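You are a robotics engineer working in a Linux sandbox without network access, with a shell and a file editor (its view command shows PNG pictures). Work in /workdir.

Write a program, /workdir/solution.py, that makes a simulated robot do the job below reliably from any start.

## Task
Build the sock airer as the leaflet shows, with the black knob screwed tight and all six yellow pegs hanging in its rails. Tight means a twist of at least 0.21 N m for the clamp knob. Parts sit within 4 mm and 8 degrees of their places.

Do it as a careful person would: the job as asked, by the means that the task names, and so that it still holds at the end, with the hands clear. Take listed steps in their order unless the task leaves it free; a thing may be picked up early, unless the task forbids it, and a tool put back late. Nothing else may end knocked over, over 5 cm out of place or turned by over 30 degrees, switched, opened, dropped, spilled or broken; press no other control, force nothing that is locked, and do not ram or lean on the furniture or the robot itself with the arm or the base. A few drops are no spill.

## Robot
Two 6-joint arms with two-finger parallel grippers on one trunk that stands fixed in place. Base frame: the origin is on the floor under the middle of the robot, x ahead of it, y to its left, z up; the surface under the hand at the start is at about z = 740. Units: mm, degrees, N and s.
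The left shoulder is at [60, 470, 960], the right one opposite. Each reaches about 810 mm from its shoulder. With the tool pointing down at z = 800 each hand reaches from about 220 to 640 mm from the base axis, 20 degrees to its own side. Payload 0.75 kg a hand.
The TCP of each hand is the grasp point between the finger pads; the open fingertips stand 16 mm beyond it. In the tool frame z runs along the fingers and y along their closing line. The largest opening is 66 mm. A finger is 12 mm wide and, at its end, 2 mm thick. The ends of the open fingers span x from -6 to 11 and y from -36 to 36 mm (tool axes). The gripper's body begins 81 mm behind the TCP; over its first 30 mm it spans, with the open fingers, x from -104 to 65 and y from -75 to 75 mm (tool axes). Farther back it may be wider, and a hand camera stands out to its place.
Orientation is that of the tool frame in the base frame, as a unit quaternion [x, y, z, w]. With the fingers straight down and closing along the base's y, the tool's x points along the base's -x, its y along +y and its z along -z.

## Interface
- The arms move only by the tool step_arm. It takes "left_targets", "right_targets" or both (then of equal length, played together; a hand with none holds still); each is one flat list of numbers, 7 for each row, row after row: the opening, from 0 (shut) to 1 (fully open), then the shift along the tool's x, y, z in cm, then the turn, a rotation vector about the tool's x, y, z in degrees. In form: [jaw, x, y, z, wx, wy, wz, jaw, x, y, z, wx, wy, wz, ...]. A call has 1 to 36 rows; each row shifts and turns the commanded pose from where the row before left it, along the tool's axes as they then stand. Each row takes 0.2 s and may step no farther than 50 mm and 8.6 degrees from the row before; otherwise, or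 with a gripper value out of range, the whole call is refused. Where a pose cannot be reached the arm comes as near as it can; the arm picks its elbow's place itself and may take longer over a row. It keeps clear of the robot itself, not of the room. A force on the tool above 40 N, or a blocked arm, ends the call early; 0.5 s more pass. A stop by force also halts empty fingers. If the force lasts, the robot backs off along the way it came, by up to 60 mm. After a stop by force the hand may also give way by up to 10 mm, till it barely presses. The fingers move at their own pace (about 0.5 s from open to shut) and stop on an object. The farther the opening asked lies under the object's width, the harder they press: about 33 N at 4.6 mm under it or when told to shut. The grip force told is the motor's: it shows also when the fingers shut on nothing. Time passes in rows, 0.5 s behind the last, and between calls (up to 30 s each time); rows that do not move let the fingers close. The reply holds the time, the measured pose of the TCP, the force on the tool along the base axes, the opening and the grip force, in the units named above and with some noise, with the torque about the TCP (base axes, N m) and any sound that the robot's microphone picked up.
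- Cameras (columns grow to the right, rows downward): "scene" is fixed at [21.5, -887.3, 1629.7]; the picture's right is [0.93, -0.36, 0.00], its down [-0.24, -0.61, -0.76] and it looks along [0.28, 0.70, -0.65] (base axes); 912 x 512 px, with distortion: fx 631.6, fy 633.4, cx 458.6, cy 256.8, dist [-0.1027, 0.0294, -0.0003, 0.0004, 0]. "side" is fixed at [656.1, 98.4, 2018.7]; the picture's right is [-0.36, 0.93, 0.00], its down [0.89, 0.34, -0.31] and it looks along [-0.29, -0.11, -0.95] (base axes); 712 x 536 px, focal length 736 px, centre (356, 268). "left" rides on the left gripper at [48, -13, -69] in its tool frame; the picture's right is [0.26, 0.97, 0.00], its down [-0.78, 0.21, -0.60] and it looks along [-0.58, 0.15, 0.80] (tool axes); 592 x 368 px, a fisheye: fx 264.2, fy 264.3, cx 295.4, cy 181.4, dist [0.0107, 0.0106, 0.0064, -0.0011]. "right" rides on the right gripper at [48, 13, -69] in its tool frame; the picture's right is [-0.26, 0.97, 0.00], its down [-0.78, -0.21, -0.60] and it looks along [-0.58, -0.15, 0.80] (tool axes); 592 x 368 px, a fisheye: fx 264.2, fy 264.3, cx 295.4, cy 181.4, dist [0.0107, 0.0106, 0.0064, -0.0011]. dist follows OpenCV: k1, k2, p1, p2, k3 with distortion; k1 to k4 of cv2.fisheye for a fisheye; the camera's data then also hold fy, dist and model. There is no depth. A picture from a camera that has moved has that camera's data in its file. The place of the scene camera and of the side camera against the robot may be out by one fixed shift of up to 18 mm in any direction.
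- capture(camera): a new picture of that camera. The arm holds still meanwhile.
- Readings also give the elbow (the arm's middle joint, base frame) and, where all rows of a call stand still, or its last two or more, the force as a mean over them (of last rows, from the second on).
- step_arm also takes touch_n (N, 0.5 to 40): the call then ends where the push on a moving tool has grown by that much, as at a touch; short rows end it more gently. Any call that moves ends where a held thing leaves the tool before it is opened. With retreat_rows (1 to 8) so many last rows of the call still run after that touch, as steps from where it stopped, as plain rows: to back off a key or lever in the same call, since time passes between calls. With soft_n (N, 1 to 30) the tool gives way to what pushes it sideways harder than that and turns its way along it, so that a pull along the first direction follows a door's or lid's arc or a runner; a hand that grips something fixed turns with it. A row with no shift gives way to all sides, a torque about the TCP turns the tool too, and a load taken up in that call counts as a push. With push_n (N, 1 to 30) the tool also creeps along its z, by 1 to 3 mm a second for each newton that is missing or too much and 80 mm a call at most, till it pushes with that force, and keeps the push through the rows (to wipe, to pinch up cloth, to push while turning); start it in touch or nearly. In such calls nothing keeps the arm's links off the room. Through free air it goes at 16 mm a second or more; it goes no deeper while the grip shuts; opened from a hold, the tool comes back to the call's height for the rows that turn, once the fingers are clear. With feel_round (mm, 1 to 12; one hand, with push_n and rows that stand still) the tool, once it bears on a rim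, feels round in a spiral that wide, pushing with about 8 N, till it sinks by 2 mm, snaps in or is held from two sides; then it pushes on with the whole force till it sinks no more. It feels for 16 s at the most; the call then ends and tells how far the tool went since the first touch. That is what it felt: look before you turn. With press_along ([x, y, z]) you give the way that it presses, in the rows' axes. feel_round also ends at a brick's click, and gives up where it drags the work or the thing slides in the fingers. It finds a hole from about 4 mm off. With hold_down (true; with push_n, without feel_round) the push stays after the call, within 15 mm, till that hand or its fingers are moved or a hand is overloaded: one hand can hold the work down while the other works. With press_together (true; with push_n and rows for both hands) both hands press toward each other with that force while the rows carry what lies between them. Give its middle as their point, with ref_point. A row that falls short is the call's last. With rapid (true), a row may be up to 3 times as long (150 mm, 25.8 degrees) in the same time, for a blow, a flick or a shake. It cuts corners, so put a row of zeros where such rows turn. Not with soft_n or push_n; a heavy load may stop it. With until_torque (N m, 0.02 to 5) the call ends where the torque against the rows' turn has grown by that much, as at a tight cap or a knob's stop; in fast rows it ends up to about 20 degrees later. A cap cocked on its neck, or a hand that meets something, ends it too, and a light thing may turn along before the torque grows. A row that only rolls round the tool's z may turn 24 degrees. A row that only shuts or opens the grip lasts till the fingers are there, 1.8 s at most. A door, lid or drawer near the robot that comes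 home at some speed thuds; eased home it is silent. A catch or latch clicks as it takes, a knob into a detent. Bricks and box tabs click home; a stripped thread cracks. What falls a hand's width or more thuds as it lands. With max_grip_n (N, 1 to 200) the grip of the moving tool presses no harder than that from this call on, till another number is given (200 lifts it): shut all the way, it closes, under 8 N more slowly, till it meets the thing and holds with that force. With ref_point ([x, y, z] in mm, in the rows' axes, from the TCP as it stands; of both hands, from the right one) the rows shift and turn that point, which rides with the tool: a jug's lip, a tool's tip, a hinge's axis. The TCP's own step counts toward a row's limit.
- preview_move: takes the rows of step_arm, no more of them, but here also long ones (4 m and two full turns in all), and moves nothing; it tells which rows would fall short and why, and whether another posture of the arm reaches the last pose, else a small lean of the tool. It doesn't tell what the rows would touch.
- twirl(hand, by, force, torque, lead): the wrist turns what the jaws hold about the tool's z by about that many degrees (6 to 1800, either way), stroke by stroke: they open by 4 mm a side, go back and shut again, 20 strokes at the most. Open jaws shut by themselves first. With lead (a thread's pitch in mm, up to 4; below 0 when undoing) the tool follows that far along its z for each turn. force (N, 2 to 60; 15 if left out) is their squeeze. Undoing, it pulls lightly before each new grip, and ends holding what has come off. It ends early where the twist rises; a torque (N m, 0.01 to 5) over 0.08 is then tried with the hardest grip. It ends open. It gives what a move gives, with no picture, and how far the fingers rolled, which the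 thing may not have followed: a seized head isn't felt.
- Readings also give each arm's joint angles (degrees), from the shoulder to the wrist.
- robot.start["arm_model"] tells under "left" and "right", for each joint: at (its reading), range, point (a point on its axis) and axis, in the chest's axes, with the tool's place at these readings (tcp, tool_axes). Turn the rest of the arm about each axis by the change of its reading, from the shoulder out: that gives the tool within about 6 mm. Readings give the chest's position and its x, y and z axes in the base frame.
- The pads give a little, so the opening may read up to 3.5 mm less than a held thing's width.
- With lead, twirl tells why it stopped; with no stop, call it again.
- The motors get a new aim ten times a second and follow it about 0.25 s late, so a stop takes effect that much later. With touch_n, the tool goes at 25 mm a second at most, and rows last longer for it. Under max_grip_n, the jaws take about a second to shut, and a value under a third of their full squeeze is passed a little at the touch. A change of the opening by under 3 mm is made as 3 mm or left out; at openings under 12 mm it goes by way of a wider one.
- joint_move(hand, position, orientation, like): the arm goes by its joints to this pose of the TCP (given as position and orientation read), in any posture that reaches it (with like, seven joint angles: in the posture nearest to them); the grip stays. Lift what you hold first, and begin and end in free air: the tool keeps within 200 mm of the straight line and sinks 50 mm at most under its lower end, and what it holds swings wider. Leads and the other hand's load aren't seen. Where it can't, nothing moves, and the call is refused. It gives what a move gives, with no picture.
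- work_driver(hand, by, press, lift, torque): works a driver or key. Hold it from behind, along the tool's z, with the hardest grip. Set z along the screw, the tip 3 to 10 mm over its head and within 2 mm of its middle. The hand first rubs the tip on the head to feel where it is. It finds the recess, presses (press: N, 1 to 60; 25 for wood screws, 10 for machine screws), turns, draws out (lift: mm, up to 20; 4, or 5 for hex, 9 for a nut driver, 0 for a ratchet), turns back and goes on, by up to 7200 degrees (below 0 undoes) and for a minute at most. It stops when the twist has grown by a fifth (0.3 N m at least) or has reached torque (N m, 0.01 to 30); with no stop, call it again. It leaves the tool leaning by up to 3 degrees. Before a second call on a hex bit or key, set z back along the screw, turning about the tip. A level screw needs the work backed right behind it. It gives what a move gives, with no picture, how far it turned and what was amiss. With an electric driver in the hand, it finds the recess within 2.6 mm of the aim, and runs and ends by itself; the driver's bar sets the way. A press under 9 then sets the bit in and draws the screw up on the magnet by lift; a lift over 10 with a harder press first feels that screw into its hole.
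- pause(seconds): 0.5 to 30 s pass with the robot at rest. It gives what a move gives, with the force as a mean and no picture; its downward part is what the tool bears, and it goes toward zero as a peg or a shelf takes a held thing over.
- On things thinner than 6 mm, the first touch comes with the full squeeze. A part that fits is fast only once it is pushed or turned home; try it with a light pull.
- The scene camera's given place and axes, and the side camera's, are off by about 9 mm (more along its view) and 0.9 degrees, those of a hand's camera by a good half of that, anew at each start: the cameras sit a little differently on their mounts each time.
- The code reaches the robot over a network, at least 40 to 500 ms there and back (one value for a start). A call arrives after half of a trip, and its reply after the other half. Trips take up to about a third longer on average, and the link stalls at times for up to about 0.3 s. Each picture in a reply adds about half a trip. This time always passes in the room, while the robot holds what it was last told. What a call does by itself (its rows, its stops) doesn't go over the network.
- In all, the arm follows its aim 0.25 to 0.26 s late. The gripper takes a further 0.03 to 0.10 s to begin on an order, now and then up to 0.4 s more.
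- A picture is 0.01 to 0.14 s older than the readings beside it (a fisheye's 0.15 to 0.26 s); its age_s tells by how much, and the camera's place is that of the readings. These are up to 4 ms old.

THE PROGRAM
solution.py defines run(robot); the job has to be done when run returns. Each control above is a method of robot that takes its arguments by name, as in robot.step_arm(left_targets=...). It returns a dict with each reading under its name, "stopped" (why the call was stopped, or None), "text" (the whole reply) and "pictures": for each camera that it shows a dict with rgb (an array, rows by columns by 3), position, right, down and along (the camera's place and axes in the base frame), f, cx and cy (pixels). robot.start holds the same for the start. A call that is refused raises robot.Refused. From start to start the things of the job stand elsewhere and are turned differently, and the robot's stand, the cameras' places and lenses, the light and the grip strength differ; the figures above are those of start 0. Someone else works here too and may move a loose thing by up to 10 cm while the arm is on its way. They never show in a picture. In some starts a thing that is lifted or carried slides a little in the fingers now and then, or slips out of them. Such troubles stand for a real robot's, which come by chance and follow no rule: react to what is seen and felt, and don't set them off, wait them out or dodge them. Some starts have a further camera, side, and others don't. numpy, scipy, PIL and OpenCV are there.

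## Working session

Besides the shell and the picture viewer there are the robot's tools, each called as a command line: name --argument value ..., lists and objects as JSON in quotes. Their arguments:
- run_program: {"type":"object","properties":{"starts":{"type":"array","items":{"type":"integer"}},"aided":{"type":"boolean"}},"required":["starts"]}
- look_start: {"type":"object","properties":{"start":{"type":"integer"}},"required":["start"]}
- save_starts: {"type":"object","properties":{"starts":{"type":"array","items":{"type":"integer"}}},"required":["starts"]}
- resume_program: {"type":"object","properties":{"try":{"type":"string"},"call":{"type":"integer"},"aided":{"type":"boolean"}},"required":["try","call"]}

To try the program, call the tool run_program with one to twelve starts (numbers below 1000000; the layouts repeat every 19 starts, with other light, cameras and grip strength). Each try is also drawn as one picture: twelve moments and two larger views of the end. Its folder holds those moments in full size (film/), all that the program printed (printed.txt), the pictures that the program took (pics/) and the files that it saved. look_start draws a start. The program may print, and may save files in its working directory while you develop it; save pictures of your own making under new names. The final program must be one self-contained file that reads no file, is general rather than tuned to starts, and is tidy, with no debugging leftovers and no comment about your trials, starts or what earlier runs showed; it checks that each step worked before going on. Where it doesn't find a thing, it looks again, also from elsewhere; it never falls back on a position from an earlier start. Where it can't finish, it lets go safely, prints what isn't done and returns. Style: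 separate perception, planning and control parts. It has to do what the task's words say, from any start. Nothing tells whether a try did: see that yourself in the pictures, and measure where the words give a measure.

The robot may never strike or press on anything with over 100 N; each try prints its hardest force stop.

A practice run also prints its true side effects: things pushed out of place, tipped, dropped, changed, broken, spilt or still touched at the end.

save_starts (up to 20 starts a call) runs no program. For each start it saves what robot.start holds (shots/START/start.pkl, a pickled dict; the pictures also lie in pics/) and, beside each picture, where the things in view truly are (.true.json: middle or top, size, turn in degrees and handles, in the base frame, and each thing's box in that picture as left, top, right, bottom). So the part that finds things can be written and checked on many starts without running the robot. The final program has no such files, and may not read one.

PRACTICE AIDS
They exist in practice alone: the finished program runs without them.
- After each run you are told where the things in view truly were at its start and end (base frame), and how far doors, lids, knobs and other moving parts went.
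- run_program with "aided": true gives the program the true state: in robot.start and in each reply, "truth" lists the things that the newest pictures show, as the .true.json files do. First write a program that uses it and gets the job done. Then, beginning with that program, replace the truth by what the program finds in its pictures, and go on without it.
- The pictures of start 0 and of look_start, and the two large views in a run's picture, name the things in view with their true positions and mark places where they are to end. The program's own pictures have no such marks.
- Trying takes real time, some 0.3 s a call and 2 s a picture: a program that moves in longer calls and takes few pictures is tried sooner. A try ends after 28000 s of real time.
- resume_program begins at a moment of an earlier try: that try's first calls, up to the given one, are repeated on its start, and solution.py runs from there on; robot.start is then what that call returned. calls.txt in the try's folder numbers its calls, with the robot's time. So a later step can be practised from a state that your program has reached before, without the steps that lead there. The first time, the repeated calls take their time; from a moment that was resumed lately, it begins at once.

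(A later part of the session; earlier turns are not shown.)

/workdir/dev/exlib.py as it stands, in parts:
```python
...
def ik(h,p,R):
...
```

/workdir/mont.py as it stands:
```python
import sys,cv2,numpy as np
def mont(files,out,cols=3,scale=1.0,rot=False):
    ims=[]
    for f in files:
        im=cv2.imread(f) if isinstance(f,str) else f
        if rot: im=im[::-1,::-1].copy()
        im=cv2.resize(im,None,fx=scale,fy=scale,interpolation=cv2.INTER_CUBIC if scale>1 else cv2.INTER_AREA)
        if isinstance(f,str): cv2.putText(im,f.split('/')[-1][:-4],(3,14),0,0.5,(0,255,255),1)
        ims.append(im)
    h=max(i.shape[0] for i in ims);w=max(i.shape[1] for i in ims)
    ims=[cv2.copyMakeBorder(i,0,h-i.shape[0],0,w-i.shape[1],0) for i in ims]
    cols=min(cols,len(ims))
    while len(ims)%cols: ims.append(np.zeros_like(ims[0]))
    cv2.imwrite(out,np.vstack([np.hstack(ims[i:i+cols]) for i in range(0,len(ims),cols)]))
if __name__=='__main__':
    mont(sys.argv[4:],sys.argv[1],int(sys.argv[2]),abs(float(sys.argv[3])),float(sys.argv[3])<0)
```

run_program --starts '[9]' --aided true

```text
start 9: the program ran to its end; ended at 89 s after 63 calls; force stops 0; side effects: none; picture: runs/003_start9/film.png
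truly, at the start (base frame, mm): airer base middle [433.0, 49.0, 765.0], turned -99.0 degrees; airer post middle [475.0, -222.0, 847.0], turned -83.0 degrees; square hub middle [484.0, -81.0, 746.0], turned -74.0 degrees; white rail middle [359.0, 294.0, 749.0], turned -35.0 degrees; red rail middle [363.0, 159.0, 749.0], turned 1.0 degrees; sock peg middle [355.0, -286.0, 773.0], turned -166.0 degrees; sock peg middle [570.0, -288.0, 773.0], turned 167.0 degrees; sock peg middle [317.0, 116.0, 773.0], turned 173.0 degrees; sock peg middle [397.0, -186.0, 773.0], turned 36.0 degrees; sock peg middle [370.0, -247.0, 773.0], turned 12.0 degrees; sock peg middle [417.0, -141.0, 773.0], turned 169.0 degrees; round clamp disc middle [304.0, -26.0, 745.0], turned -175.0 degrees; clamp knob middle [393.0, -85.0, 751.0], turned 119.0 degrees; peg block middle [305.0, -145.0, 758.0], turned -90.0 degrees; post block middle [475.0, -223.0, 760.0], turned -83.0 degrees; roller cover middle [360.0, -365.0, 793.0], turned 90.0 degrees
truly, at the end (base frame, mm): airer base middle [405.0, 36.0, 765.0], turned -97.0 degrees; airer post middle [475.0, -222.0, 847.0], turned -83.0 degrees; square hub middle [484.0, -81.0, 746.0], turned -74.0 degrees; white rail middle [359.0, 294.0, 749.0], turned -35.0 degrees; red rail middle [363.0, 159.0, 749.0], turned 1.0 degrees; sock peg middle [355.0, -286.0, 773.0], turned -166.0 degrees; sock peg middle [570.0, -288.0, 773.0], turned 167.0 degrees; sock peg middle [317.0, 116.0, 773.0], turned 173.0 degrees; sock peg middle [397.0, -186.0, 773.0], turned 36.0 degrees; sock peg middle [370.0, -247.0, 773.0], turned 12.0 degrees; sock peg middle [410.0, -159.0, 748.0], turned 110.0 degrees; round clamp disc middle [304.0, -26.0, 745.0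], turned -175.0 degrees; clamp knob middle [393.0, -85.0, 751.0], turned 119.0 degrees; peg block middle [305.0, -145.0, 758.0], turned -90.0 degrees; roller cover middle [360.0, -365.0, 793.0], turned 90.0 degrees; post block middle [475.0, -223.0, 760.0], turned -83.0 degrees
[51.1 12.7 82.2  0.  86.  51. ] [ 5.11093729e+01  1.25269312e+01  8.23415636e+01 -2.96350721e-03
  8.58652332e+01  5.11096055e+01] [ 323.9032154   142.94115991 1014.16915047] [ 323.7  143.1 1014.7]
[42.  13.5 86.1  0.  81.1 41.9] [ 4.20055881e+01  1.34064836e+01  8.62895215e+01 -3.49435614e-02
  8.09512979e+01  4.18966872e+01] [ 373.41009412 -187.80428373  987.98853395] [ 373.2 -188.1  987.7]
right cmd [ 250. -400. 1050.] err [2.5 1.9 1.1] [ 0.2 -0.3  0. ] F [5.4, 2.8, 3.4] t 2.5 None []
left cmd [ 450.  100. 1000.] err [-4.1  0.8  2.5] [ 0.1  0.5 -0.3] F [-7.8, 8.6, -2.1] t 4.2 None []
unreachable [531.60529043 -30.10853708 814.83721806]
unreachable [586.60529043 -80.10853708 889.83721806]
unreachable [586.60529043   4.89146292 889.83721806]
left cmd [ 450.  100. 1000.] err [  0.6   0.9 -20.7] [ 1.7  1.6 -0.1] F [0.7, 0.7, -4.4] t 12.8 None []
unreachable [416.17833527  58.26599695 852.09809092]
left cmd [380. 150. 920.] err [ -0.9   2.6 -15.4] [ 1.3  1.5 -0.2] F [0.0, 0.8, -5.8] t 25.4 None []
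left cmd [320. 200. 920.] err [-0.3  2.9 -7.6] [1.  1.1 0.5] F [-0.9, 2.2, -4.5] t 43.7 None []
left cmd [320. 100. 920.] err [-11.7   1.9  -9.4] [  0.9   1.  -48.7] F [6.9, -10.1, -0.1] t 54.5 None []
left cmd [ 350.  100. 1000.] err [-6.4 -9.7  9. ] [  0.1   1.7 -47.4] F [-0.7, 0.1, -5.3] t 61.3 None []
unreachable [ 447.51955689 -181.15122287  933.72941316]
left cmd [ 350.  100. 1000.] err [-6.  -9.1 11.7] [  0.4   1.6 -47.6] F [-1.5, 0.8, -5.5] t 62.2 None []
left cmd [ 300.  300. 1000.] err [155.8 -38.3  24.8] [ -0.9  -0.4 -47.2] F [-10.4, 5.6, -5.1] t 64.4 None []
right cmd [ 380. -300. 1030.] err [-4.  -3.   1.7] [ 0.   0.1 -0.2] F [-6.9, -4.2, -3.6] t 66.3 None []
right cmd [ 380. -200. 1030.] err [ 3.8 -0.6 -7.3] [-0.7  0.7  0.2] F [9.7, 7.1, 4.5] t 80.8 None []
right cmd [ 400. -100.  930.] err [-1.  -4.7  3.3] [-0.2  0.2  0.1] F [-7.5, -9.4, -1.5] t 82.5 None []
right cmd [ 330. -200.  950.] err [ 1.9  3.  -5.4] [-0.3  0.4  0.4] F [7.6, 7.6, -0.4] t 88.6 None []
real 50.672394037246704
```

```bash
cd /workdir; ls runs/003_start9 runs/003_start9/pics | tr '\n' ' '; cat > /tmp/a.py <<'EOF'
import pickle,sys,numpy as np,cv2
sys.path[:0]=['dev','.']
from exlib import *
from mont import mont
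Lg=pickle.load(open('runs/003_start9/log.pkl','rb'))
for e in Lg:
    if 'p' in e and e['h']=='left':
        r=e['rep'];print(e['p'].round(),(np.array(r['left_position'])-e['p']).round(1),ik('left',e['p'],e['R']).round(),r['left_joint angles'])
P=[e for e in Lg if 'pic' in e]
print([(i,e['tag']) for i,e in enumerate(P)])
mont([e['pic']['rgb'][:,60:-60,::-1] for e in P[:3]],'view/a.png',2,2,True)
mont([e['pic']['rgb'][:,110:-110,::-1] for e in P[3:]],'view/b.png',5,1.05,True)
EOF
python3 /tmp/a.py
```

```text
runs/003_start9: calls.txt film film.png log.pkl pics printed.txt solution.py  runs/003_start9/pics: 000_left.json 000_left.png 000_right.json 000_right.png 000_scene.json 000_scene.png 000_side.json 000_side.png 005_left.json 005_left.png 007_left.json 007_left.png 009_left.json 009_left.png 013_left.json 013_left.png 016_left.json 016_left.png 018_left.json 018_left.png 022_left.json 022_left.png 025_left.json 025_left.png 027_left.json 027_left.png 029_left.json 029_left.png 032_left.json 032_left.png 035_left.json 035_left.png 038_left.json 038_left.png 041_left.json 041_left.png 043_left.json 043_left.png 045_left.json 045_left.png 049_left.json 049_left.png 051_left.json 051_left.png 059_right.json 059_right.png 061_right.json 061_right.png 064_right.json 064_right.png 066_right.json 066_right.png 069_right.json 069_right.png 074_right.json 074_right.png 076_right.json 076_right.png [ 450.  100. 1000.] [-4.1  0.8  2.5] [ 50.  25.  70. -20.  70.  55.] [50.6, 24.4, 0.0, 70.2, -19.8, 70.3, 54.5]
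[532. 130. 815.] [-2.8 -0.8  2.7] [ 40.  42.  77. -19.  40.  42.] [40.3, 41.6, 0.0, 77.4, -19.1, 41.0, 42.7]
[587.  95. 890.] [-1.5 -1.6  2.6] [ 39.  52.  44. -13.  63.  33.] [39.3, 51.8, 0.0, 43.1, -13.3, 63.7, 32.9]
[587. 180. 890.] [ -3.2  -1.6 -19.9] [ 32.  39.  68. -12.  51.  27.] [32.1, 40.9, 0.0, 67.3, -11.5, 51.0, 27.6]
[ 450.  100. 1000.] [  0.6   0.9 -20.7] [ 50.  25.  70. -20.  70.  55.] [50.2, 27.0, 0.0, 70.2, -20.0, 69.7, 54.6]
[406.  76. 843.] [1.  1.5 4. ] [ 49.  41.  69.   0.  70. -11.] [48.6, 40.7, 0.0, 69.1, -0.2, 69.9, -10.9]
[391.  48. 825.] [  0.6   3.7 -14.7] [ 56.  38.  79. -14.  52.  53.] [55.6, 40.3, 0.0, 78.8, -13.2, 52.7, 52.7]
[433.  86. 816.] [-1.1 -0.2  3.5] [ 39.  40.  80.  22.  52. -73.] [39.5, 39.3, 0.0, 80.3, 22.5, 52.3, -73.1]
[380. 150. 920.] [ -0.9   2.6 -15.4] [45. 22. 87. -0. 71. 45.] [44.8, 23.9, 0.0, 86.7, 0.1, 71.4, 44.5]
[334. 141. 868.] [-0.6 -0.5  3.3] [44. 31. 85. 14. 79. 39.] [43.9, 30.4, 0.0, 85.2, 14.0, 79.2, 39.5]
[345. 188. 868.] [ 1.   1.  -9.2] [ 51.  27.  92. -13.  77. -35.] [50.4, 28.7, 0.0, 91.1, -12.4, 77.6, -34.6]
[352. 220. 801.] [-0.4 -1.8 -2.8] [ 32.  19. 122.  33.  32. -85.] [32.1, 20.3, 0.0, 121.2, 33.0, 32.7, -85.2]
[356. 320. 870.] [ 2.6 -1.6 -4.2] [ 42.   9. 122. -30.  56. -65.] [41.3, 9.9, 0.0, 121.5, -30.0, 56.1, -64.9]
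[368. 319. 795.] [-1.9 -2.   4.3] [ 26.  18. 122.   0.  40. -99.] [26.5, 17.8, 0.0, 122.0, 0.2, 40.2, -98.7]
[334. 303. 795.] [-0.1 -0.5 -3.9] [ 31.  16. 127.   0.  37.  -4.] [31.1, 16.8, 0.0, 126.3, 0.8, 37.8, -4.8]
[320. 200. 920.] [-0.3  2.9 -7.6] [ 46.   8. 107.   0.  65. -44.] [45.8, 9.7, 0.0, 106.8, 0.1, 65.0, -43.9]
[315. 152. 802.] [ 2.6 -4.9  8. ] [  39.   22.  122.   55.   31. -104.] [39.5, 21.2, 0.0, 120.8, 53.5, 31.9, -103.0]
[289. 139. 802.] [ 4.5  3.3 -6.4] [ 57.  17. 131. -60.   4.  66.] [53.5, 18.1, 0.0, 130.9, 49.0, 2.6, -51.5]
[281. 114. 802.] [12.9 28.1 -6.1] [ 71.  24. 117. -51.  35. 105.] [53.7, 18.1, 0.0, 130.9, 45.7, 2.2, -47.5]
[307. 109. 839.] [0.1 9.7 3.8] [48. 38. 80. 16. 82. 36.] [55.0, 40.4, 0.0, 74.3, -0.2, 89.8, -1.1]
[320. 100. 920.] [-11.7   1.9  -9.4] [55. 22. 87. -0. 71. -5.] [56.1, 22.0, 0.0, 88.6, -0.2, 70.7, -52.6]
[289.  -4. 787.] [-58.6  65.6  29.9] [64. 47. 70.  0. 63. -6.] [67.4, 29.2, 0.0, 96.9, -0.2, 53.2, -49.9]
[359. -37. 789.] [-110.3   29.1   27.5] [ 58.  43.  84.   8.  24. -13.] [59.4, 33.2, 0.0, 95.8, 39.6, 38.9, -82.1]
[ 350.  100. 1000.] [-6.4 -9.7  9. ] [ 51.   9.  92.   4.  59. -11.] [45.8, 16.9, 0.0, 79.3, 18.5, 76.3, -64.8]
[ 350.  100. 1000.] [-6.  -9.1 11.7] [ 51.   9.  92.   4.  59. -11.] [45.8, 16.9, 0.0, 78.8, 18.3, 76.9, -64.6]
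[ 300.  300. 1000.] [155.8 -38.3  24.8] [ 35. -11. 114.   0.  77. -25.] [27.3, 17.2, 0.0, 73.6, 0.9, 88.7, -79.9]
[(0, 'leaflet'), (1, 'leaflet'), (2, 'leaflet'), (3, 'base'), (4, 'base'), (5, 'base'), (6, 'rail'), (7, 'rail'), (8, 'rail'), (9, 'rail'), (10, 'rail'), (11, 'rail'), (12, 'peg'), (13, 'peg'), (14, 'peg'), (15, 'peg'), (16, 'disc'), (17, 'knob'), (18, 'post'), (19, 'post'), (20, 'post'), (21, 'post'), (22, 'post'), (23, 'hub'), (24, 'knob')]
```

View /workdir/view/a.png

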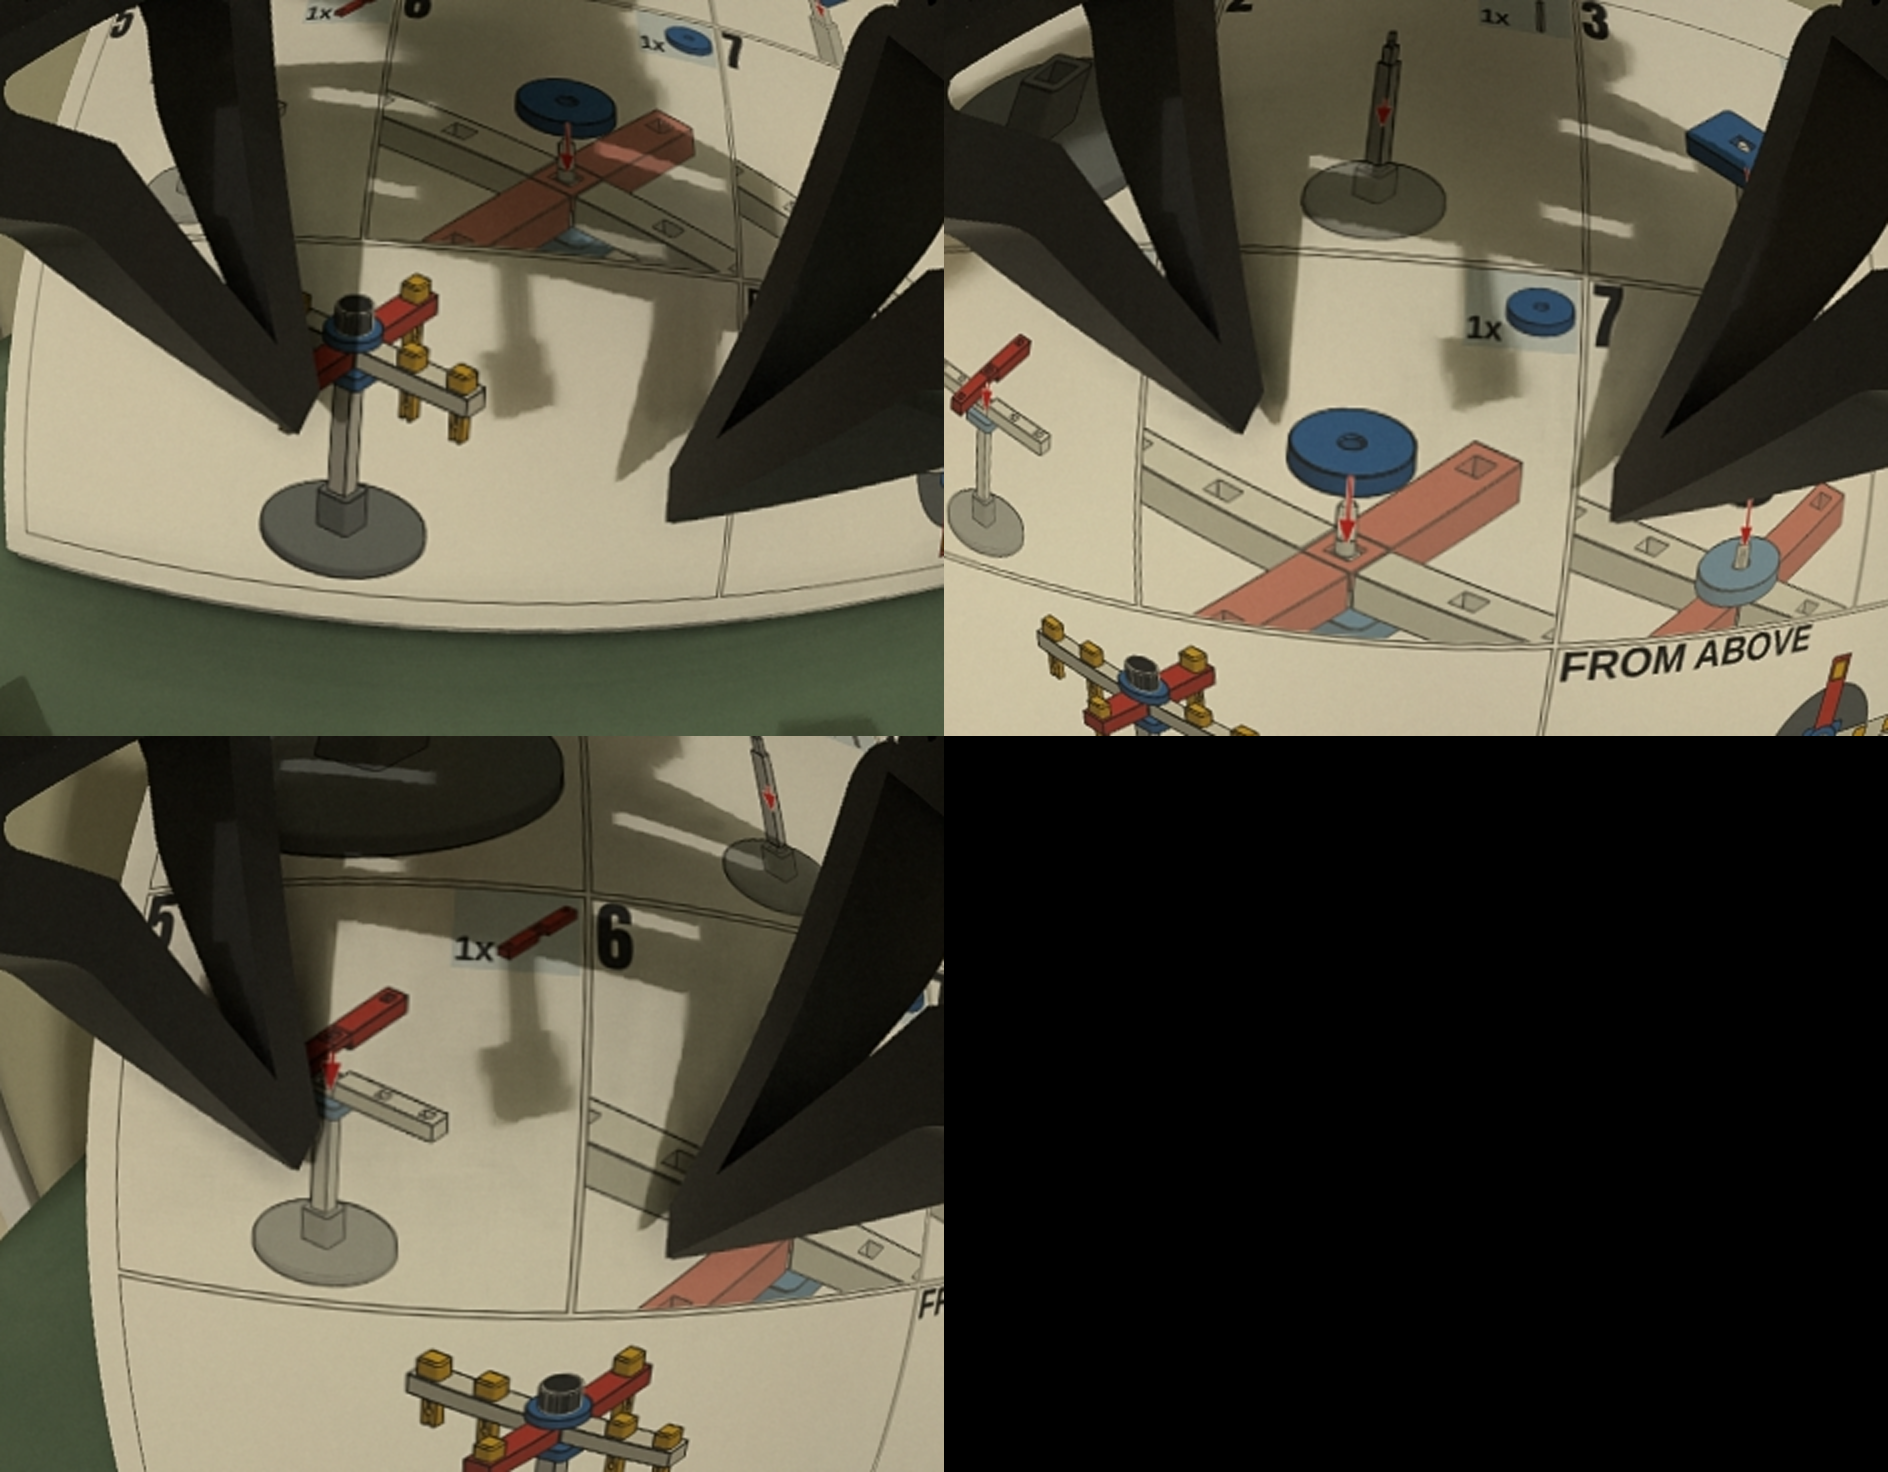

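View /workdir/view/b.png

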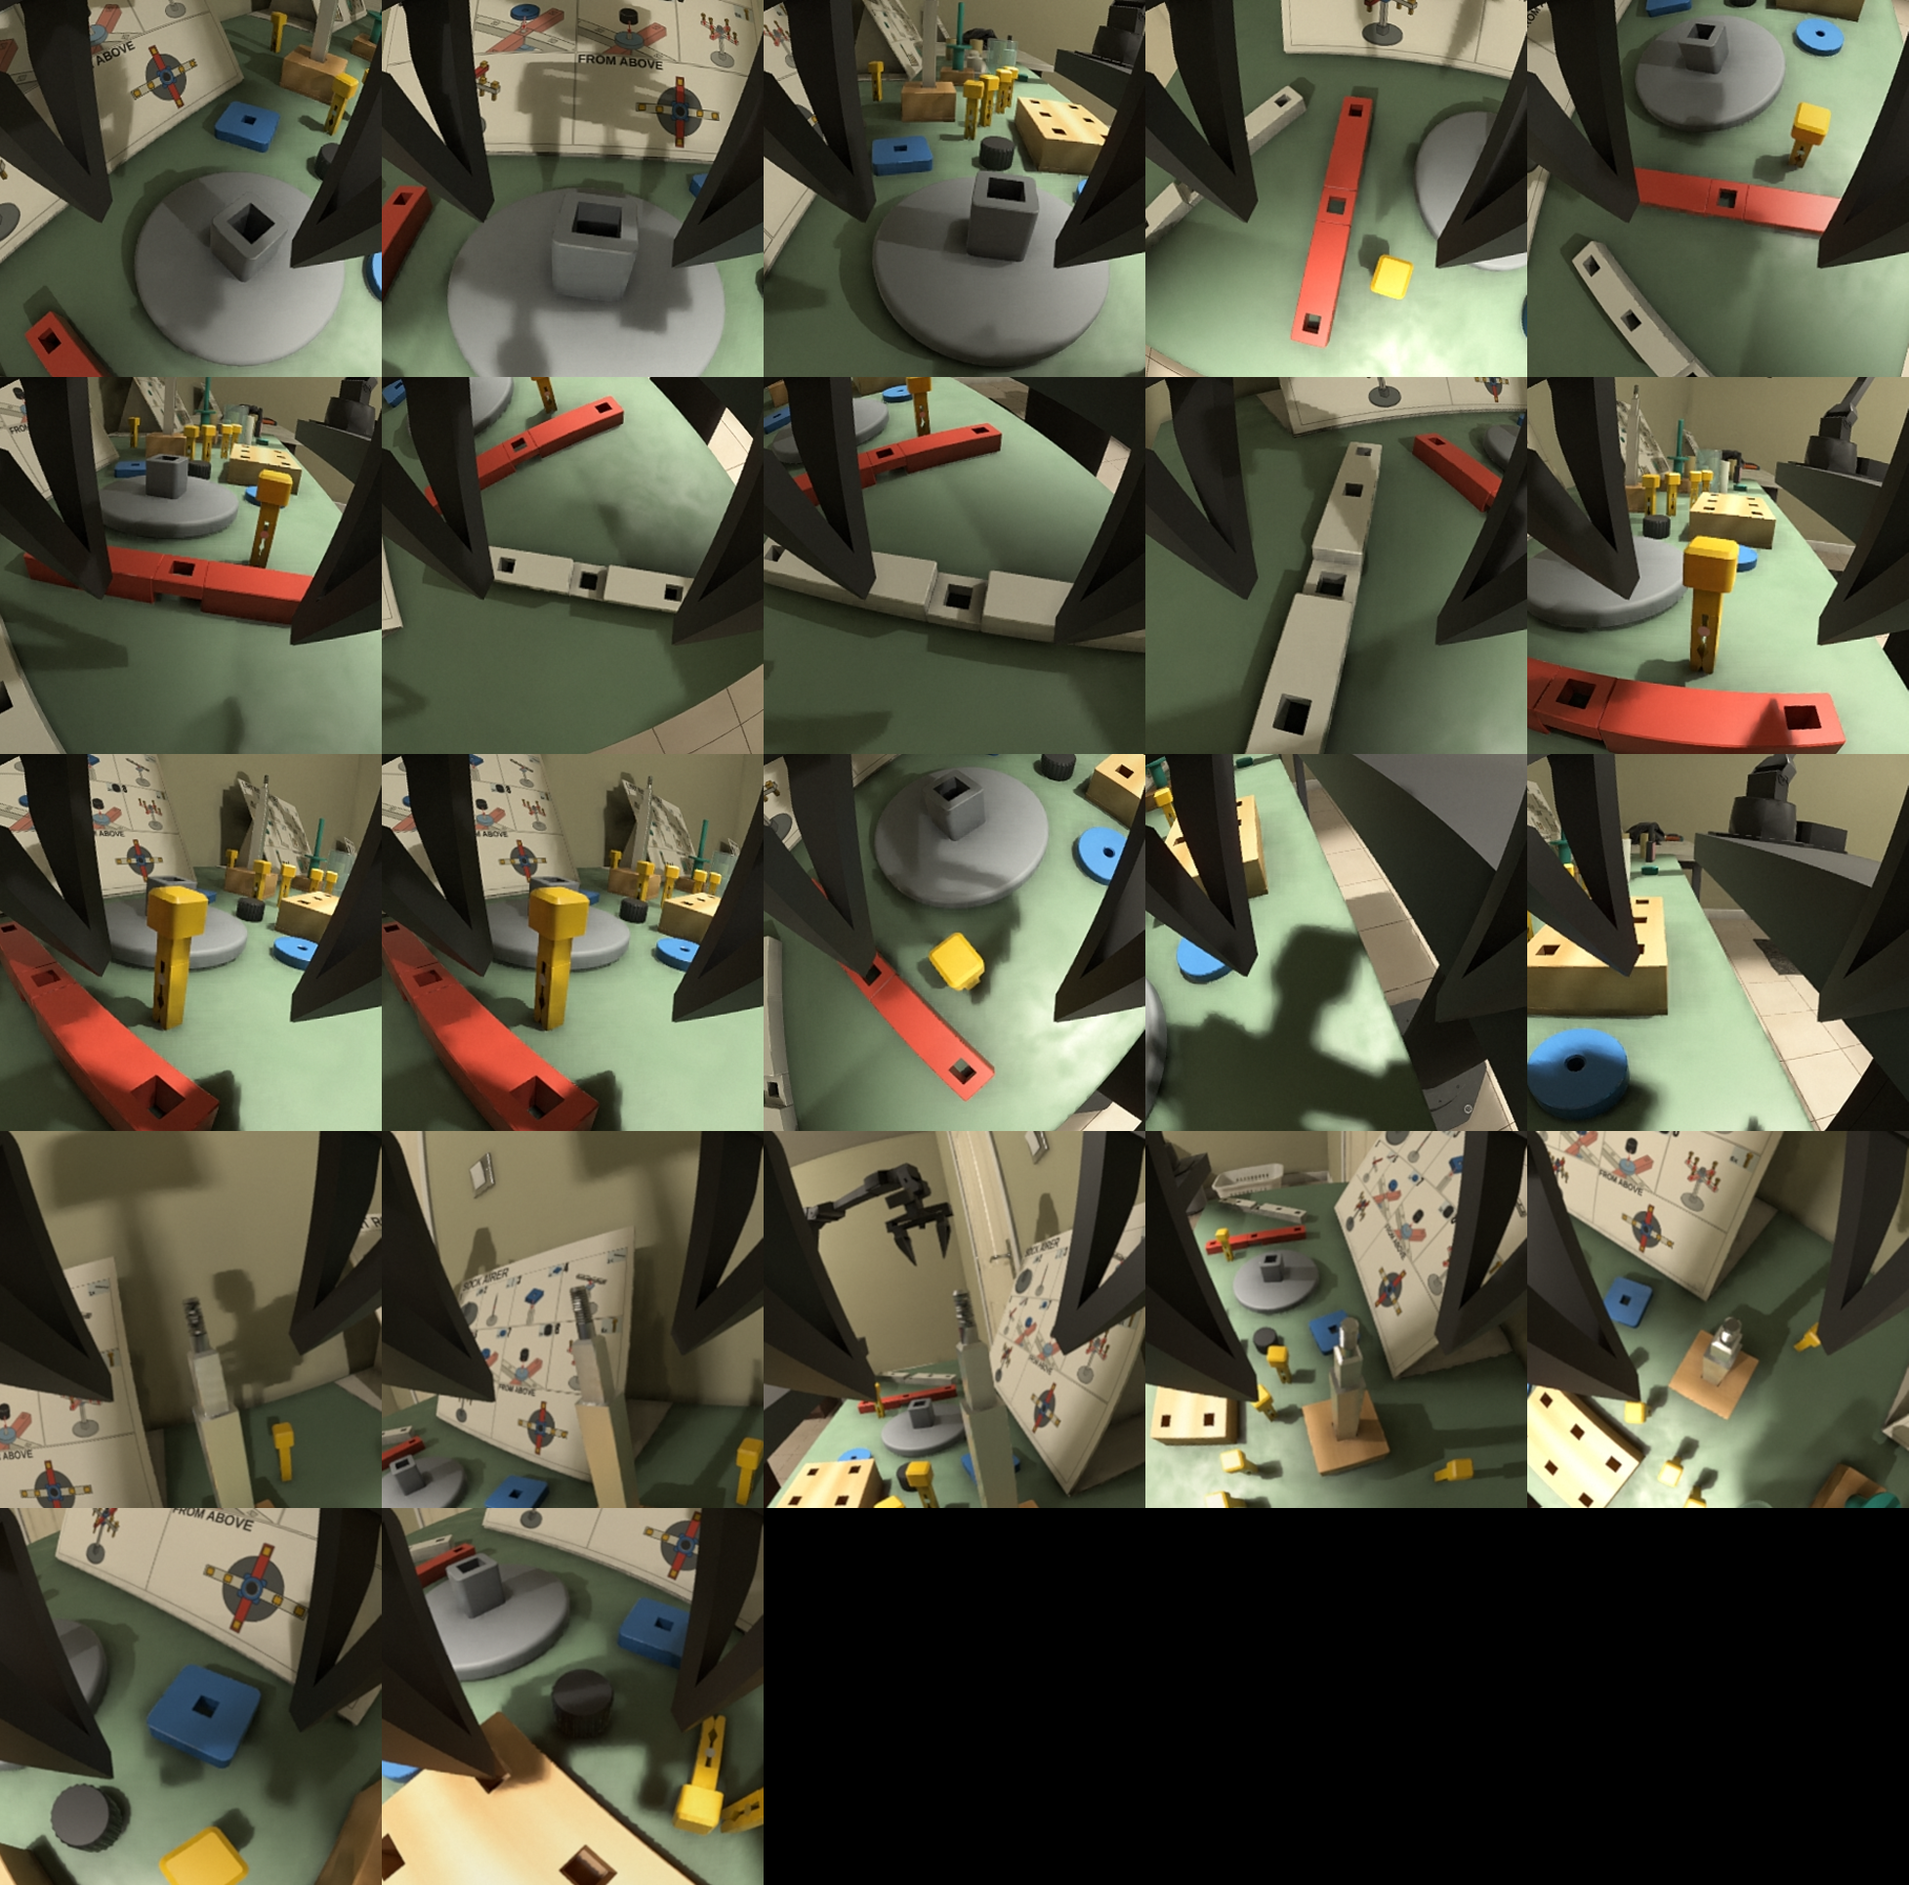

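```bash
cd /workdir; cat > /tmp/a.py <<'EOF'
import pickle,sys,numpy as np,cv2
sys.path[:0]=['dev','.']
from mont import mont
Lg=pickle.load(open('runs/003_start9/log.pkl','rb'))
P=[e for e in Lg if 'pic' in e]
def cr(i,x,y,w=90,h=170):
    im=P[i]['pic']['rgb'][::-1,::-1,::-1]
    c=im[max(0,y-h//2):y+h//2,x-w//2:x+w//2].astype(np.float32)
    return np.clip((c/np.percentile(c,99.5))**0.75*255,0,255).astype(np.uint8)
mont([cr(12,288,220),cr(13,282,200),cr(20,305,225),cr(19,312,220),cr(11,255,280)],'view/a.png',5,4.2)
EOF
python3 /tmp/a.py
```

```text
(no output)
```

View /workdir/view/a.png

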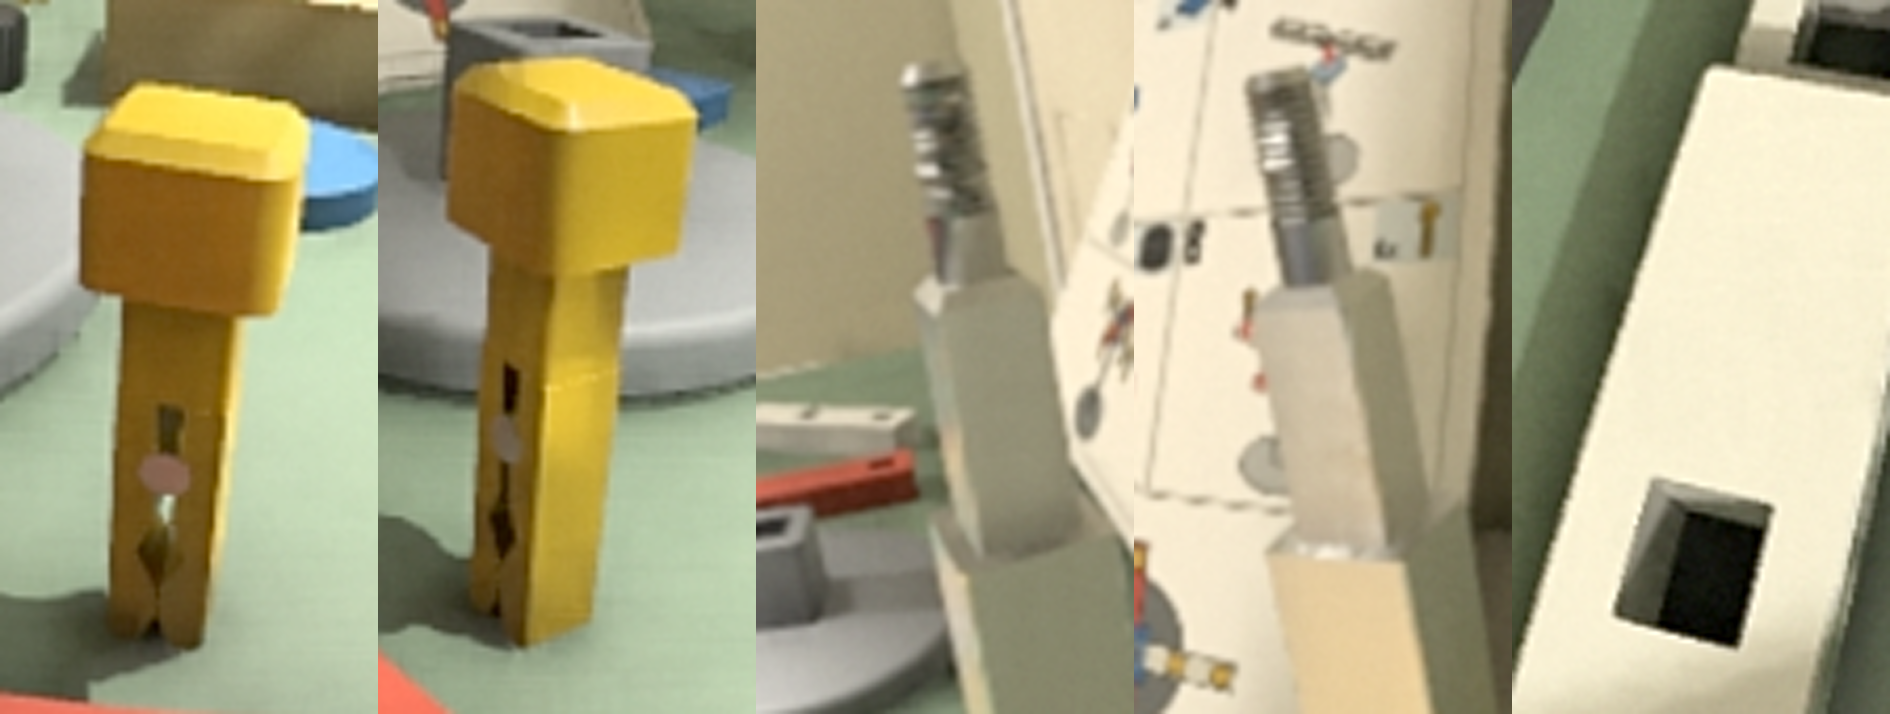

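```bash
cd /workdir
cat > dev/vis0.py <<'EOF'
import numpy as np, cv2
from scipy.spatial.transform import Rotation as Rot
def T(R=np.eye(3),p=(0,0,0)):
    M=np.eye(4);M[:3,:3]=R;M[:3,3]=p;return M
def Rz(a): return Rot.from_euler('z',a,degrees=True).as_matrix()
def ex(d): return T(Rot.from_rotvec(d[3:]).as_matrix(),d[:3])
def lg(M): return np.r_[M[:3,3],Rot.from_matrix(M[:3,:3]).as_rotvec()]
inv=np.linalg.inv
def tf(M,P): return P@M[:3,:3].T+M[:3,3]
class View:
    def __init__(s,pic):
        s.pic=pic;s.rgb=pic['rgb'];s.img=s.rgb.astype(np.float32)
        s.pose=T(Rot.from_matrix(np.c_[pic['right'],pic['down'],pic['along']]).as_matrix(),pic['position'])
        s.f=np.array([pic['f'],pic['fy']]);s.c=np.array([pic['cx'],pic['cy']]);s.k=pic['dist']
    def proj(s,P):
        r=np.hypot(P[...,0],P[...,1])+1e-9;t=np.arctan2(r,P[...,2]);u=t*t;k=s.k
        return P[...,:2]*(t*(1+u*(k[0]+u*(k[1]+u*(k[2]+u*k[3]))))/r)[...,None]*s.f+s.c
    def ray(s,px):
        m=(np.asarray(px,float)-s.c)/s.f;d=np.hypot(m[...,0],m[...,1])+1e-9;t=d.copy();k=s.k
        for _ in range(6):
            u=t*t;t=d/(1+u*(k[0]+u*(k[1]+u*(k[2]+u*k[3]))))
        return np.concatenate([m*(np.sin(t)/d)[...,None],np.cos(t)[...,None]],-1)
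X,Y,Z=np.eye(3)
class Shape:
    def __init__(s): s.P=[];s.D=[];s.N1=[];s.N2=[];s.kind=[];s.boxes=[];s.cyls=[];s.tag=[]
    def line(s,a,b,n1,n2,n,kind=0,tag=''):
        a=np.array(a,float);b=np.array(b,float)
        for t in (np.arange(n)+1.)/(n+1):
            s.P.append(a+(b-a)*t);s.D.append((b-a)/np.linalg.norm(b-a));s.N1.append(n1);s.N2.append(n2);s.kind.append(kind);s.tag.append(tag)
    def rect(s,c,hx,hy,up,nx,ny,hole=False,cut=0,tag=''):
        c=np.array(c,float);g=-1 if hole else 1
        for e in (1,-1):
            if nx: s.line(c+[-hx+cut,e*hy,0],c+[hx-cut,e*hy,0],up*Z,g*e*Y,nx,hole,tag)
            if ny: s.line(c+[e*hx,-hy+cut,0],c+[e*hx,hy-cut,0],up*Z,g*e*X,ny,hole,tag)
    def uprights(s,c,hx,hy,z0,z1,n,tag=''):
        for e in (1,-1):
            for g in (1,-1): s.line([c[0]+e*hx,c[1]+g*hy,z0],[c[0]+e*hx,c[1]+g*hy,z1],e*X,g*Y,n,0,tag)
    def circle(s,r,z,up,n,hole=False,tag=''):
        for a in np.arange(n)*2*np.pi/n:
            u=np.array([np.cos(a),np.sin(a),0]);s.P.append(u*r+Z*z);s.D.append(np.cross(Z,u));s.N1.append(up*Z);s.N2.append(-u if hole else u);s.kind.append(hole);s.tag.append(tag)
    def done(s):
        for k in ('P','D','N1','N2','kind','tag'): setattr(s,k,np.array(getattr(s,k)))
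        return s
    def blocks(s,eye,P,m=-0.6):
        hit=np.zeros(len(P),bool);d=P-eye;d[np.abs(d)<1e-9]=1e-9
        for lo,hi in s.boxes:
            a=(np.array(lo)-m-eye)/d;b=(np.array(hi)+m-eye)/d
            t0=np.minimum(a,b).max(1);t1=np.maximum(a,b).min(1);hit|=(t0<t1)&(t0<1)&(t1>0)
        for r,z0,z1 in s.cyls:
            A=(d[:,:2]**2).sum(1);B=d[:,:2]@eye[:2];C=eye[:2]@eye[:2]-(r+m)**2;q=B*B-A*C;sq=np.sqrt(np.maximum(q,0))
            a=(z0-m-eye[2])/d[:,2];b=(z1+m-eye[2])/d[:,2]
            t0=np.maximum((-B-sq)/A,np.minimum(a,b));t1=np.minimum((-B+sq)/A,np.maximum(a,b));hit|=(q>0)&(t0<t1)&(t0<1)&(t1>0)
        return hit
DIM=dict(b_r=70,b_h=12,b_hl=1,b_s=15,b_top=50,b_hole=9.5,
 r_w=12.5,r_h=18,w_l=127,r_l=100,w_h1=66,w_h2=114,r_h1=87,r_hole=6.25,r_holey=6.25,r_chole=6.5,r_n=13,r_nh=9,r_cw=12.5,
 g_hx=10,g_hy=9,g_z0=50,g_z1=64,g_sx=5.5,g_sy=5.5,
 h_w=27,h_h=12,h_hole=6.5,d_r=25,d_h=10,d_hole=4.75,k_r=16,k_h=22,
 p_w=9,p_sh=150,p_sp=6,p_spz=176,p_top=202,p_r=4,pb_w=35,pb_h=40,
 bl_x=72,bl_y=48,bl_h=36,bl_hx=48,bl_hy=24,bl_hole=6.5)
def shapes(D):
    g=type('o',(),D);S={}
    s=Shape();s.circle(g.b_r,g.b_h,1,80,tag='rim');s.circle(g.b_r,g.b_hl,-1,80,tag='foot');s.rect([0,0,g.b_top],g.b_s,g.b_s,1,6,6,cut=2,tag='top');s.rect([0,0,g.b_top],g.b_hole,g.b_hole,1,8,8,True,tag='hole')
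    s.cyls=[(g.b_r,0,g.b_h)];s.boxes=[([-g.b_s,-g.b_s,0],[g.b_s,g.b_s,g.b_top])];S['airer base']=s.done()
    for nm,L,H in (('white rail',g.w_l,[g.w_h1,g.w_h2]),('red rail',g.r_l,[g.r_h1])):
        s=Shape()
        for e in (1,-1):
            c=e*(L+g.r_n)/2;h=(L-g.r_n)/2
            s.rect([c,0,g.r_h],h,g.r_w,1,22,6,tag='top');s.rect([c,0,0],h,g.r_w,-1,22,6,tag='foot');s.uprights([c,0],h,g.r_w,0,g.r_h,4,tag='up')
            s.boxes.append(([c-h,-g.r_w,0],[c+h,g.r_w,g.r_h]))
            for x in H: s.rect([e*x,0,g.r_h],g.r_hole,g.r_holey,1,5,5,True,tag='hole')
        z0,z1=(0,g.r_nh) if nm[0]=='w' else (g.r_nh,g.r_h)
        s.rect([0,0,z1],g.r_chole,g.r_chole,1,5,5,True,tag='chole');s.rect([0,0,z1],g.r_n,g.r_cw,1,6,0,tag='ctop');s.rect([0,0,z0],g.r_n,g.r_cw,-1,6,0,tag='cfoot')
        s.boxes.append(([-g.r_n,-g.r_cw,z0],[g.r_n,g.r_cw,z1]));S[nm]=s.done()
    s=Shape();s.rect([0,0,g.g_z1],g.g_hx,g.g_hy,1,6,6,cut=2,tag='top');s.rect([0,0,g.g_z0],g.g_hx,g.g_hy,-1,6,6,cut=2,tag='neck');s.uprights([0,0],g.g_hx-.5,g.g_hy-.5,g.g_z0,g.g_z1,5,tag='head')
    s.uprights([0,0],g.g_sx,g.g_sy,0,g.g_z0,16,tag='stem');s.rect([0,0,0],g.g_sx,g.g_sy,-1,4,4,tag='foot');s.boxes=[([-g.g_sx,-g.g_sy,0],[g.g_sx,g.g_sy,g.g_z0]),([-g.g_hx+.5,-g.g_hy+.5,g.g_z0],[g.g_hx-.5,g.g_hy-.5,g.g_z1])];S['sock peg']=s.done()
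    s=Shape();s.rect([0,0,g.h_h],g.h_w,g.h_w,1,12,12,cut=6,tag='top');s.rect([0,0,0],g.h_w,g.h_w,-1,12,12,cut=6,tag='foot');s.rect([0,0,g.h_h],g.h_hole,g.h_hole,1,5,5,True,tag='hole');s.boxes=[([-g.h_w,-g.h_w,0],[g.h_w,g.h_w,g.h_h])];S['square hub']=s.done()
    s=Shape();s.circle(g.d_r,g.d_h,1,50,tag='top');s.circle(g.d_r,0,-1,50,tag='foot');s.circle(g.d_hole,g.d_h,1,20,True,tag='hole');s.cyls=[(g.d_r,0,g.d_h)];S['round clamp disc']=s.done()
    s=Shape();s.circle(g.k_r,g.k_h,1,40,tag='top');s.circle(g.k_r,0,-1,40,tag='foot');s.cyls=[(g.k_r,0,g.k_h)];S['clamp knob']=s.done()
    s=Shape();s.uprights([0,0],g.p_w,g.p_w,35,g.p_sh,30,tag='body');s.rect([0,0,g.p_sh],g.p_w,g.p_w,1,5,5,tag='shoulder');s.uprights([0,0],g.p_sp,g.p_sp,g.p_sh,g.p_spz,10,tag='spigot');s.rect([0,0,g.p_spz],g.p_sp,g.p_sp,1,4,4,tag='sptop');s.circle(g.p_r,g.p_top,1,12,tag='stud')
    s.boxes=[([-g.p_w,-g.p_w,0],[g.p_w,g.p_w,g.p_sh]),([-g.p_sp,-g.p_sp,0],[g.p_sp,g.p_sp,g.p_spz])];s.cyls=[(g.p_r,0,g.p_top)];S['airer post']=s.done()
    for nm,hx,hy,h in (('post block',g.pb_w,g.pb_w,g.pb_h),('peg block',g.bl_x,g.bl_y,g.bl_h)):
        s=Shape();s.rect([0,0,h],hx,hy,1,16,16,cut=3,tag='top');s.rect([0,0,0],hx,hy,-1,16,16,cut=3,tag='foot');s.uprights([0,0],hx,hy,0,h,6,tag='up');s.boxes=[([-hx,-hy,0],[hx,hy,h])]
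        if nm[1]=='e':
            for i in (-1,0,1):
                for j in (-1,1): s.rect([i*g.bl_hx,j*g.bl_hy,h],g.bl_hole,g.bl_hole,1,4,4,True,tag='hole')
        S[nm]=s.done()
    return S
def truth_poses(things):
    out=[]
    for t in things:
        if t['name'] in ('roller cover','leaflet') or t.get('tilt',0)>5: continue
        out.append([t['name'],T(Rz(t['yaw']),[t['centre'][0],t['centre'][1],t['foot_top_z'][0]])])
    return out
def finger_mask(v):
    g=cv2.GaussianBlur(v.img,(0,0),1.5)
    m=v.__dict__.get('fm')
    return m
def visible(v,cam,objs,i,S):
    nm,M=objs[i];s=S[nm];eye=tf(inv(M),cam[:3,3]);d=eye-s.P;d/=np.linalg.norm(d,axis=1)[:,None]
    f1=(d*s.N1).sum(1);f2=(d*s.N2).sum(1)
    ok=np.where(s.kind==1,f1>0.1,np.maximum(f1,f2)>0.05)
    W=tf(M,s.P)
    for j,(n2,M2) in enumerate(objs):
        I=inv(M2);ok&=~S[n2].blocks(tf(I,cam[:3,3]),tf(I,W),-0.6 if j==i or 'post' in n2 and 'post' in nm else 1.0)
    C=tf(inv(cam),W);px=v.proj(C);ok&=(px[:,0]>8)&(px[:,0]<584)&(px[:,1]>8)&(px[:,1]<360)&(np.linalg.norm(px-v.c,axis=1)<285)
    if v.mask is not None:
        q=np.clip(px,0,[591,367]).astype(int);ok&=~v.mask[q[:,1],q[:,0]]
    tg=v.proj(C+0.1*s.D@(inv(cam)@M)[:3,:3].T)-px;tg/=np.linalg.norm(tg,axis=1)[:,None]+1e-12
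    sil=(np.minimum(f1,f2)<0)&(s.kind==0)
    return np.nonzero(ok)[0],px,np.c_[-tg[:,1],tg[:,0]],sil
def profiles(v,px,n,R,step=0.5):
    o=np.arange(-R-1,R+1.01,step);t=np.c_[n[:,1],-n[:,0]];acc=0
    for w in (-1,0,1):
        q=(px[:,None]+n[:,None]*o[None,:,None]+w*t[:,None]).astype(np.float32)
        acc=acc+cv2.remap(v.img,q[...,0],q[...,1],cv2.INTER_CUBIC,borderMode=cv2.BORDER_REPLICATE)/3
    k=int(round(1/step));g=np.linalg.norm(acc[:,2*k:]-acc[:,:-2*k],axis=2)
    return o[k:-k],g
def draw(v,cam,objs,S,sc=2):
    im=cv2.resize(v.rgb[...,::-1],None,fx=sc,fy=sc,interpolation=cv2.INTER_CUBIC)
    for i in range(len(objs)):
        id,px,n,sil=visible(v,cam,objs,i,S)
        for p in px[id]: cv2.circle(im,tuple(np.round(((p+.5)*sc-.5)*16).astype(int)),12,(255,0,255),-1,cv2.LINE_AA,4)
    return im
EOF
cat > /tmp/a.py <<'EOF'
import pickle,sys,json
sys.path[:0]=['dev','.']
from vis0 import *
from mont import mont
Lg=pickle.load(open('runs/003_start9/log.pkl','rb'))
P=[e for e in Lg if 'pic' in e]
objs=truth_poses(json.load(open('shots/9/pics/000_side.true.json'))['things']);S=shapes(DIM)
ims=[]
for i in (3,8,12,21):
    v=View(P[i]['pic']);v.mask=None;ims.append(draw(v,v.pose,objs,S,1.5))
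mont(ims,'view/a.png',2,1,True)
print(P[3]['truth'][:2] if isinstance(P[3]['truth'],list) else P[3]['truth'])
EOF
python3 /tmp/a.py
```

```text
[{'name': 'airer base', 'centre': [405.0, 36.0, 765.0], 'size': [140.0, 140.0, 50.0], 'yaw': -97.0, 'tilt': 0, 'foot_top_z': [740.0, 790.0]}, {'name': 'airer post', 'centre': [475.0, -222.0, 847.0], 'size': [18.0, 18.0, 202.0], 'yaw': -83.0, 'tilt': 0, 'foot_top_z': [746.0, 948.0]}]
```

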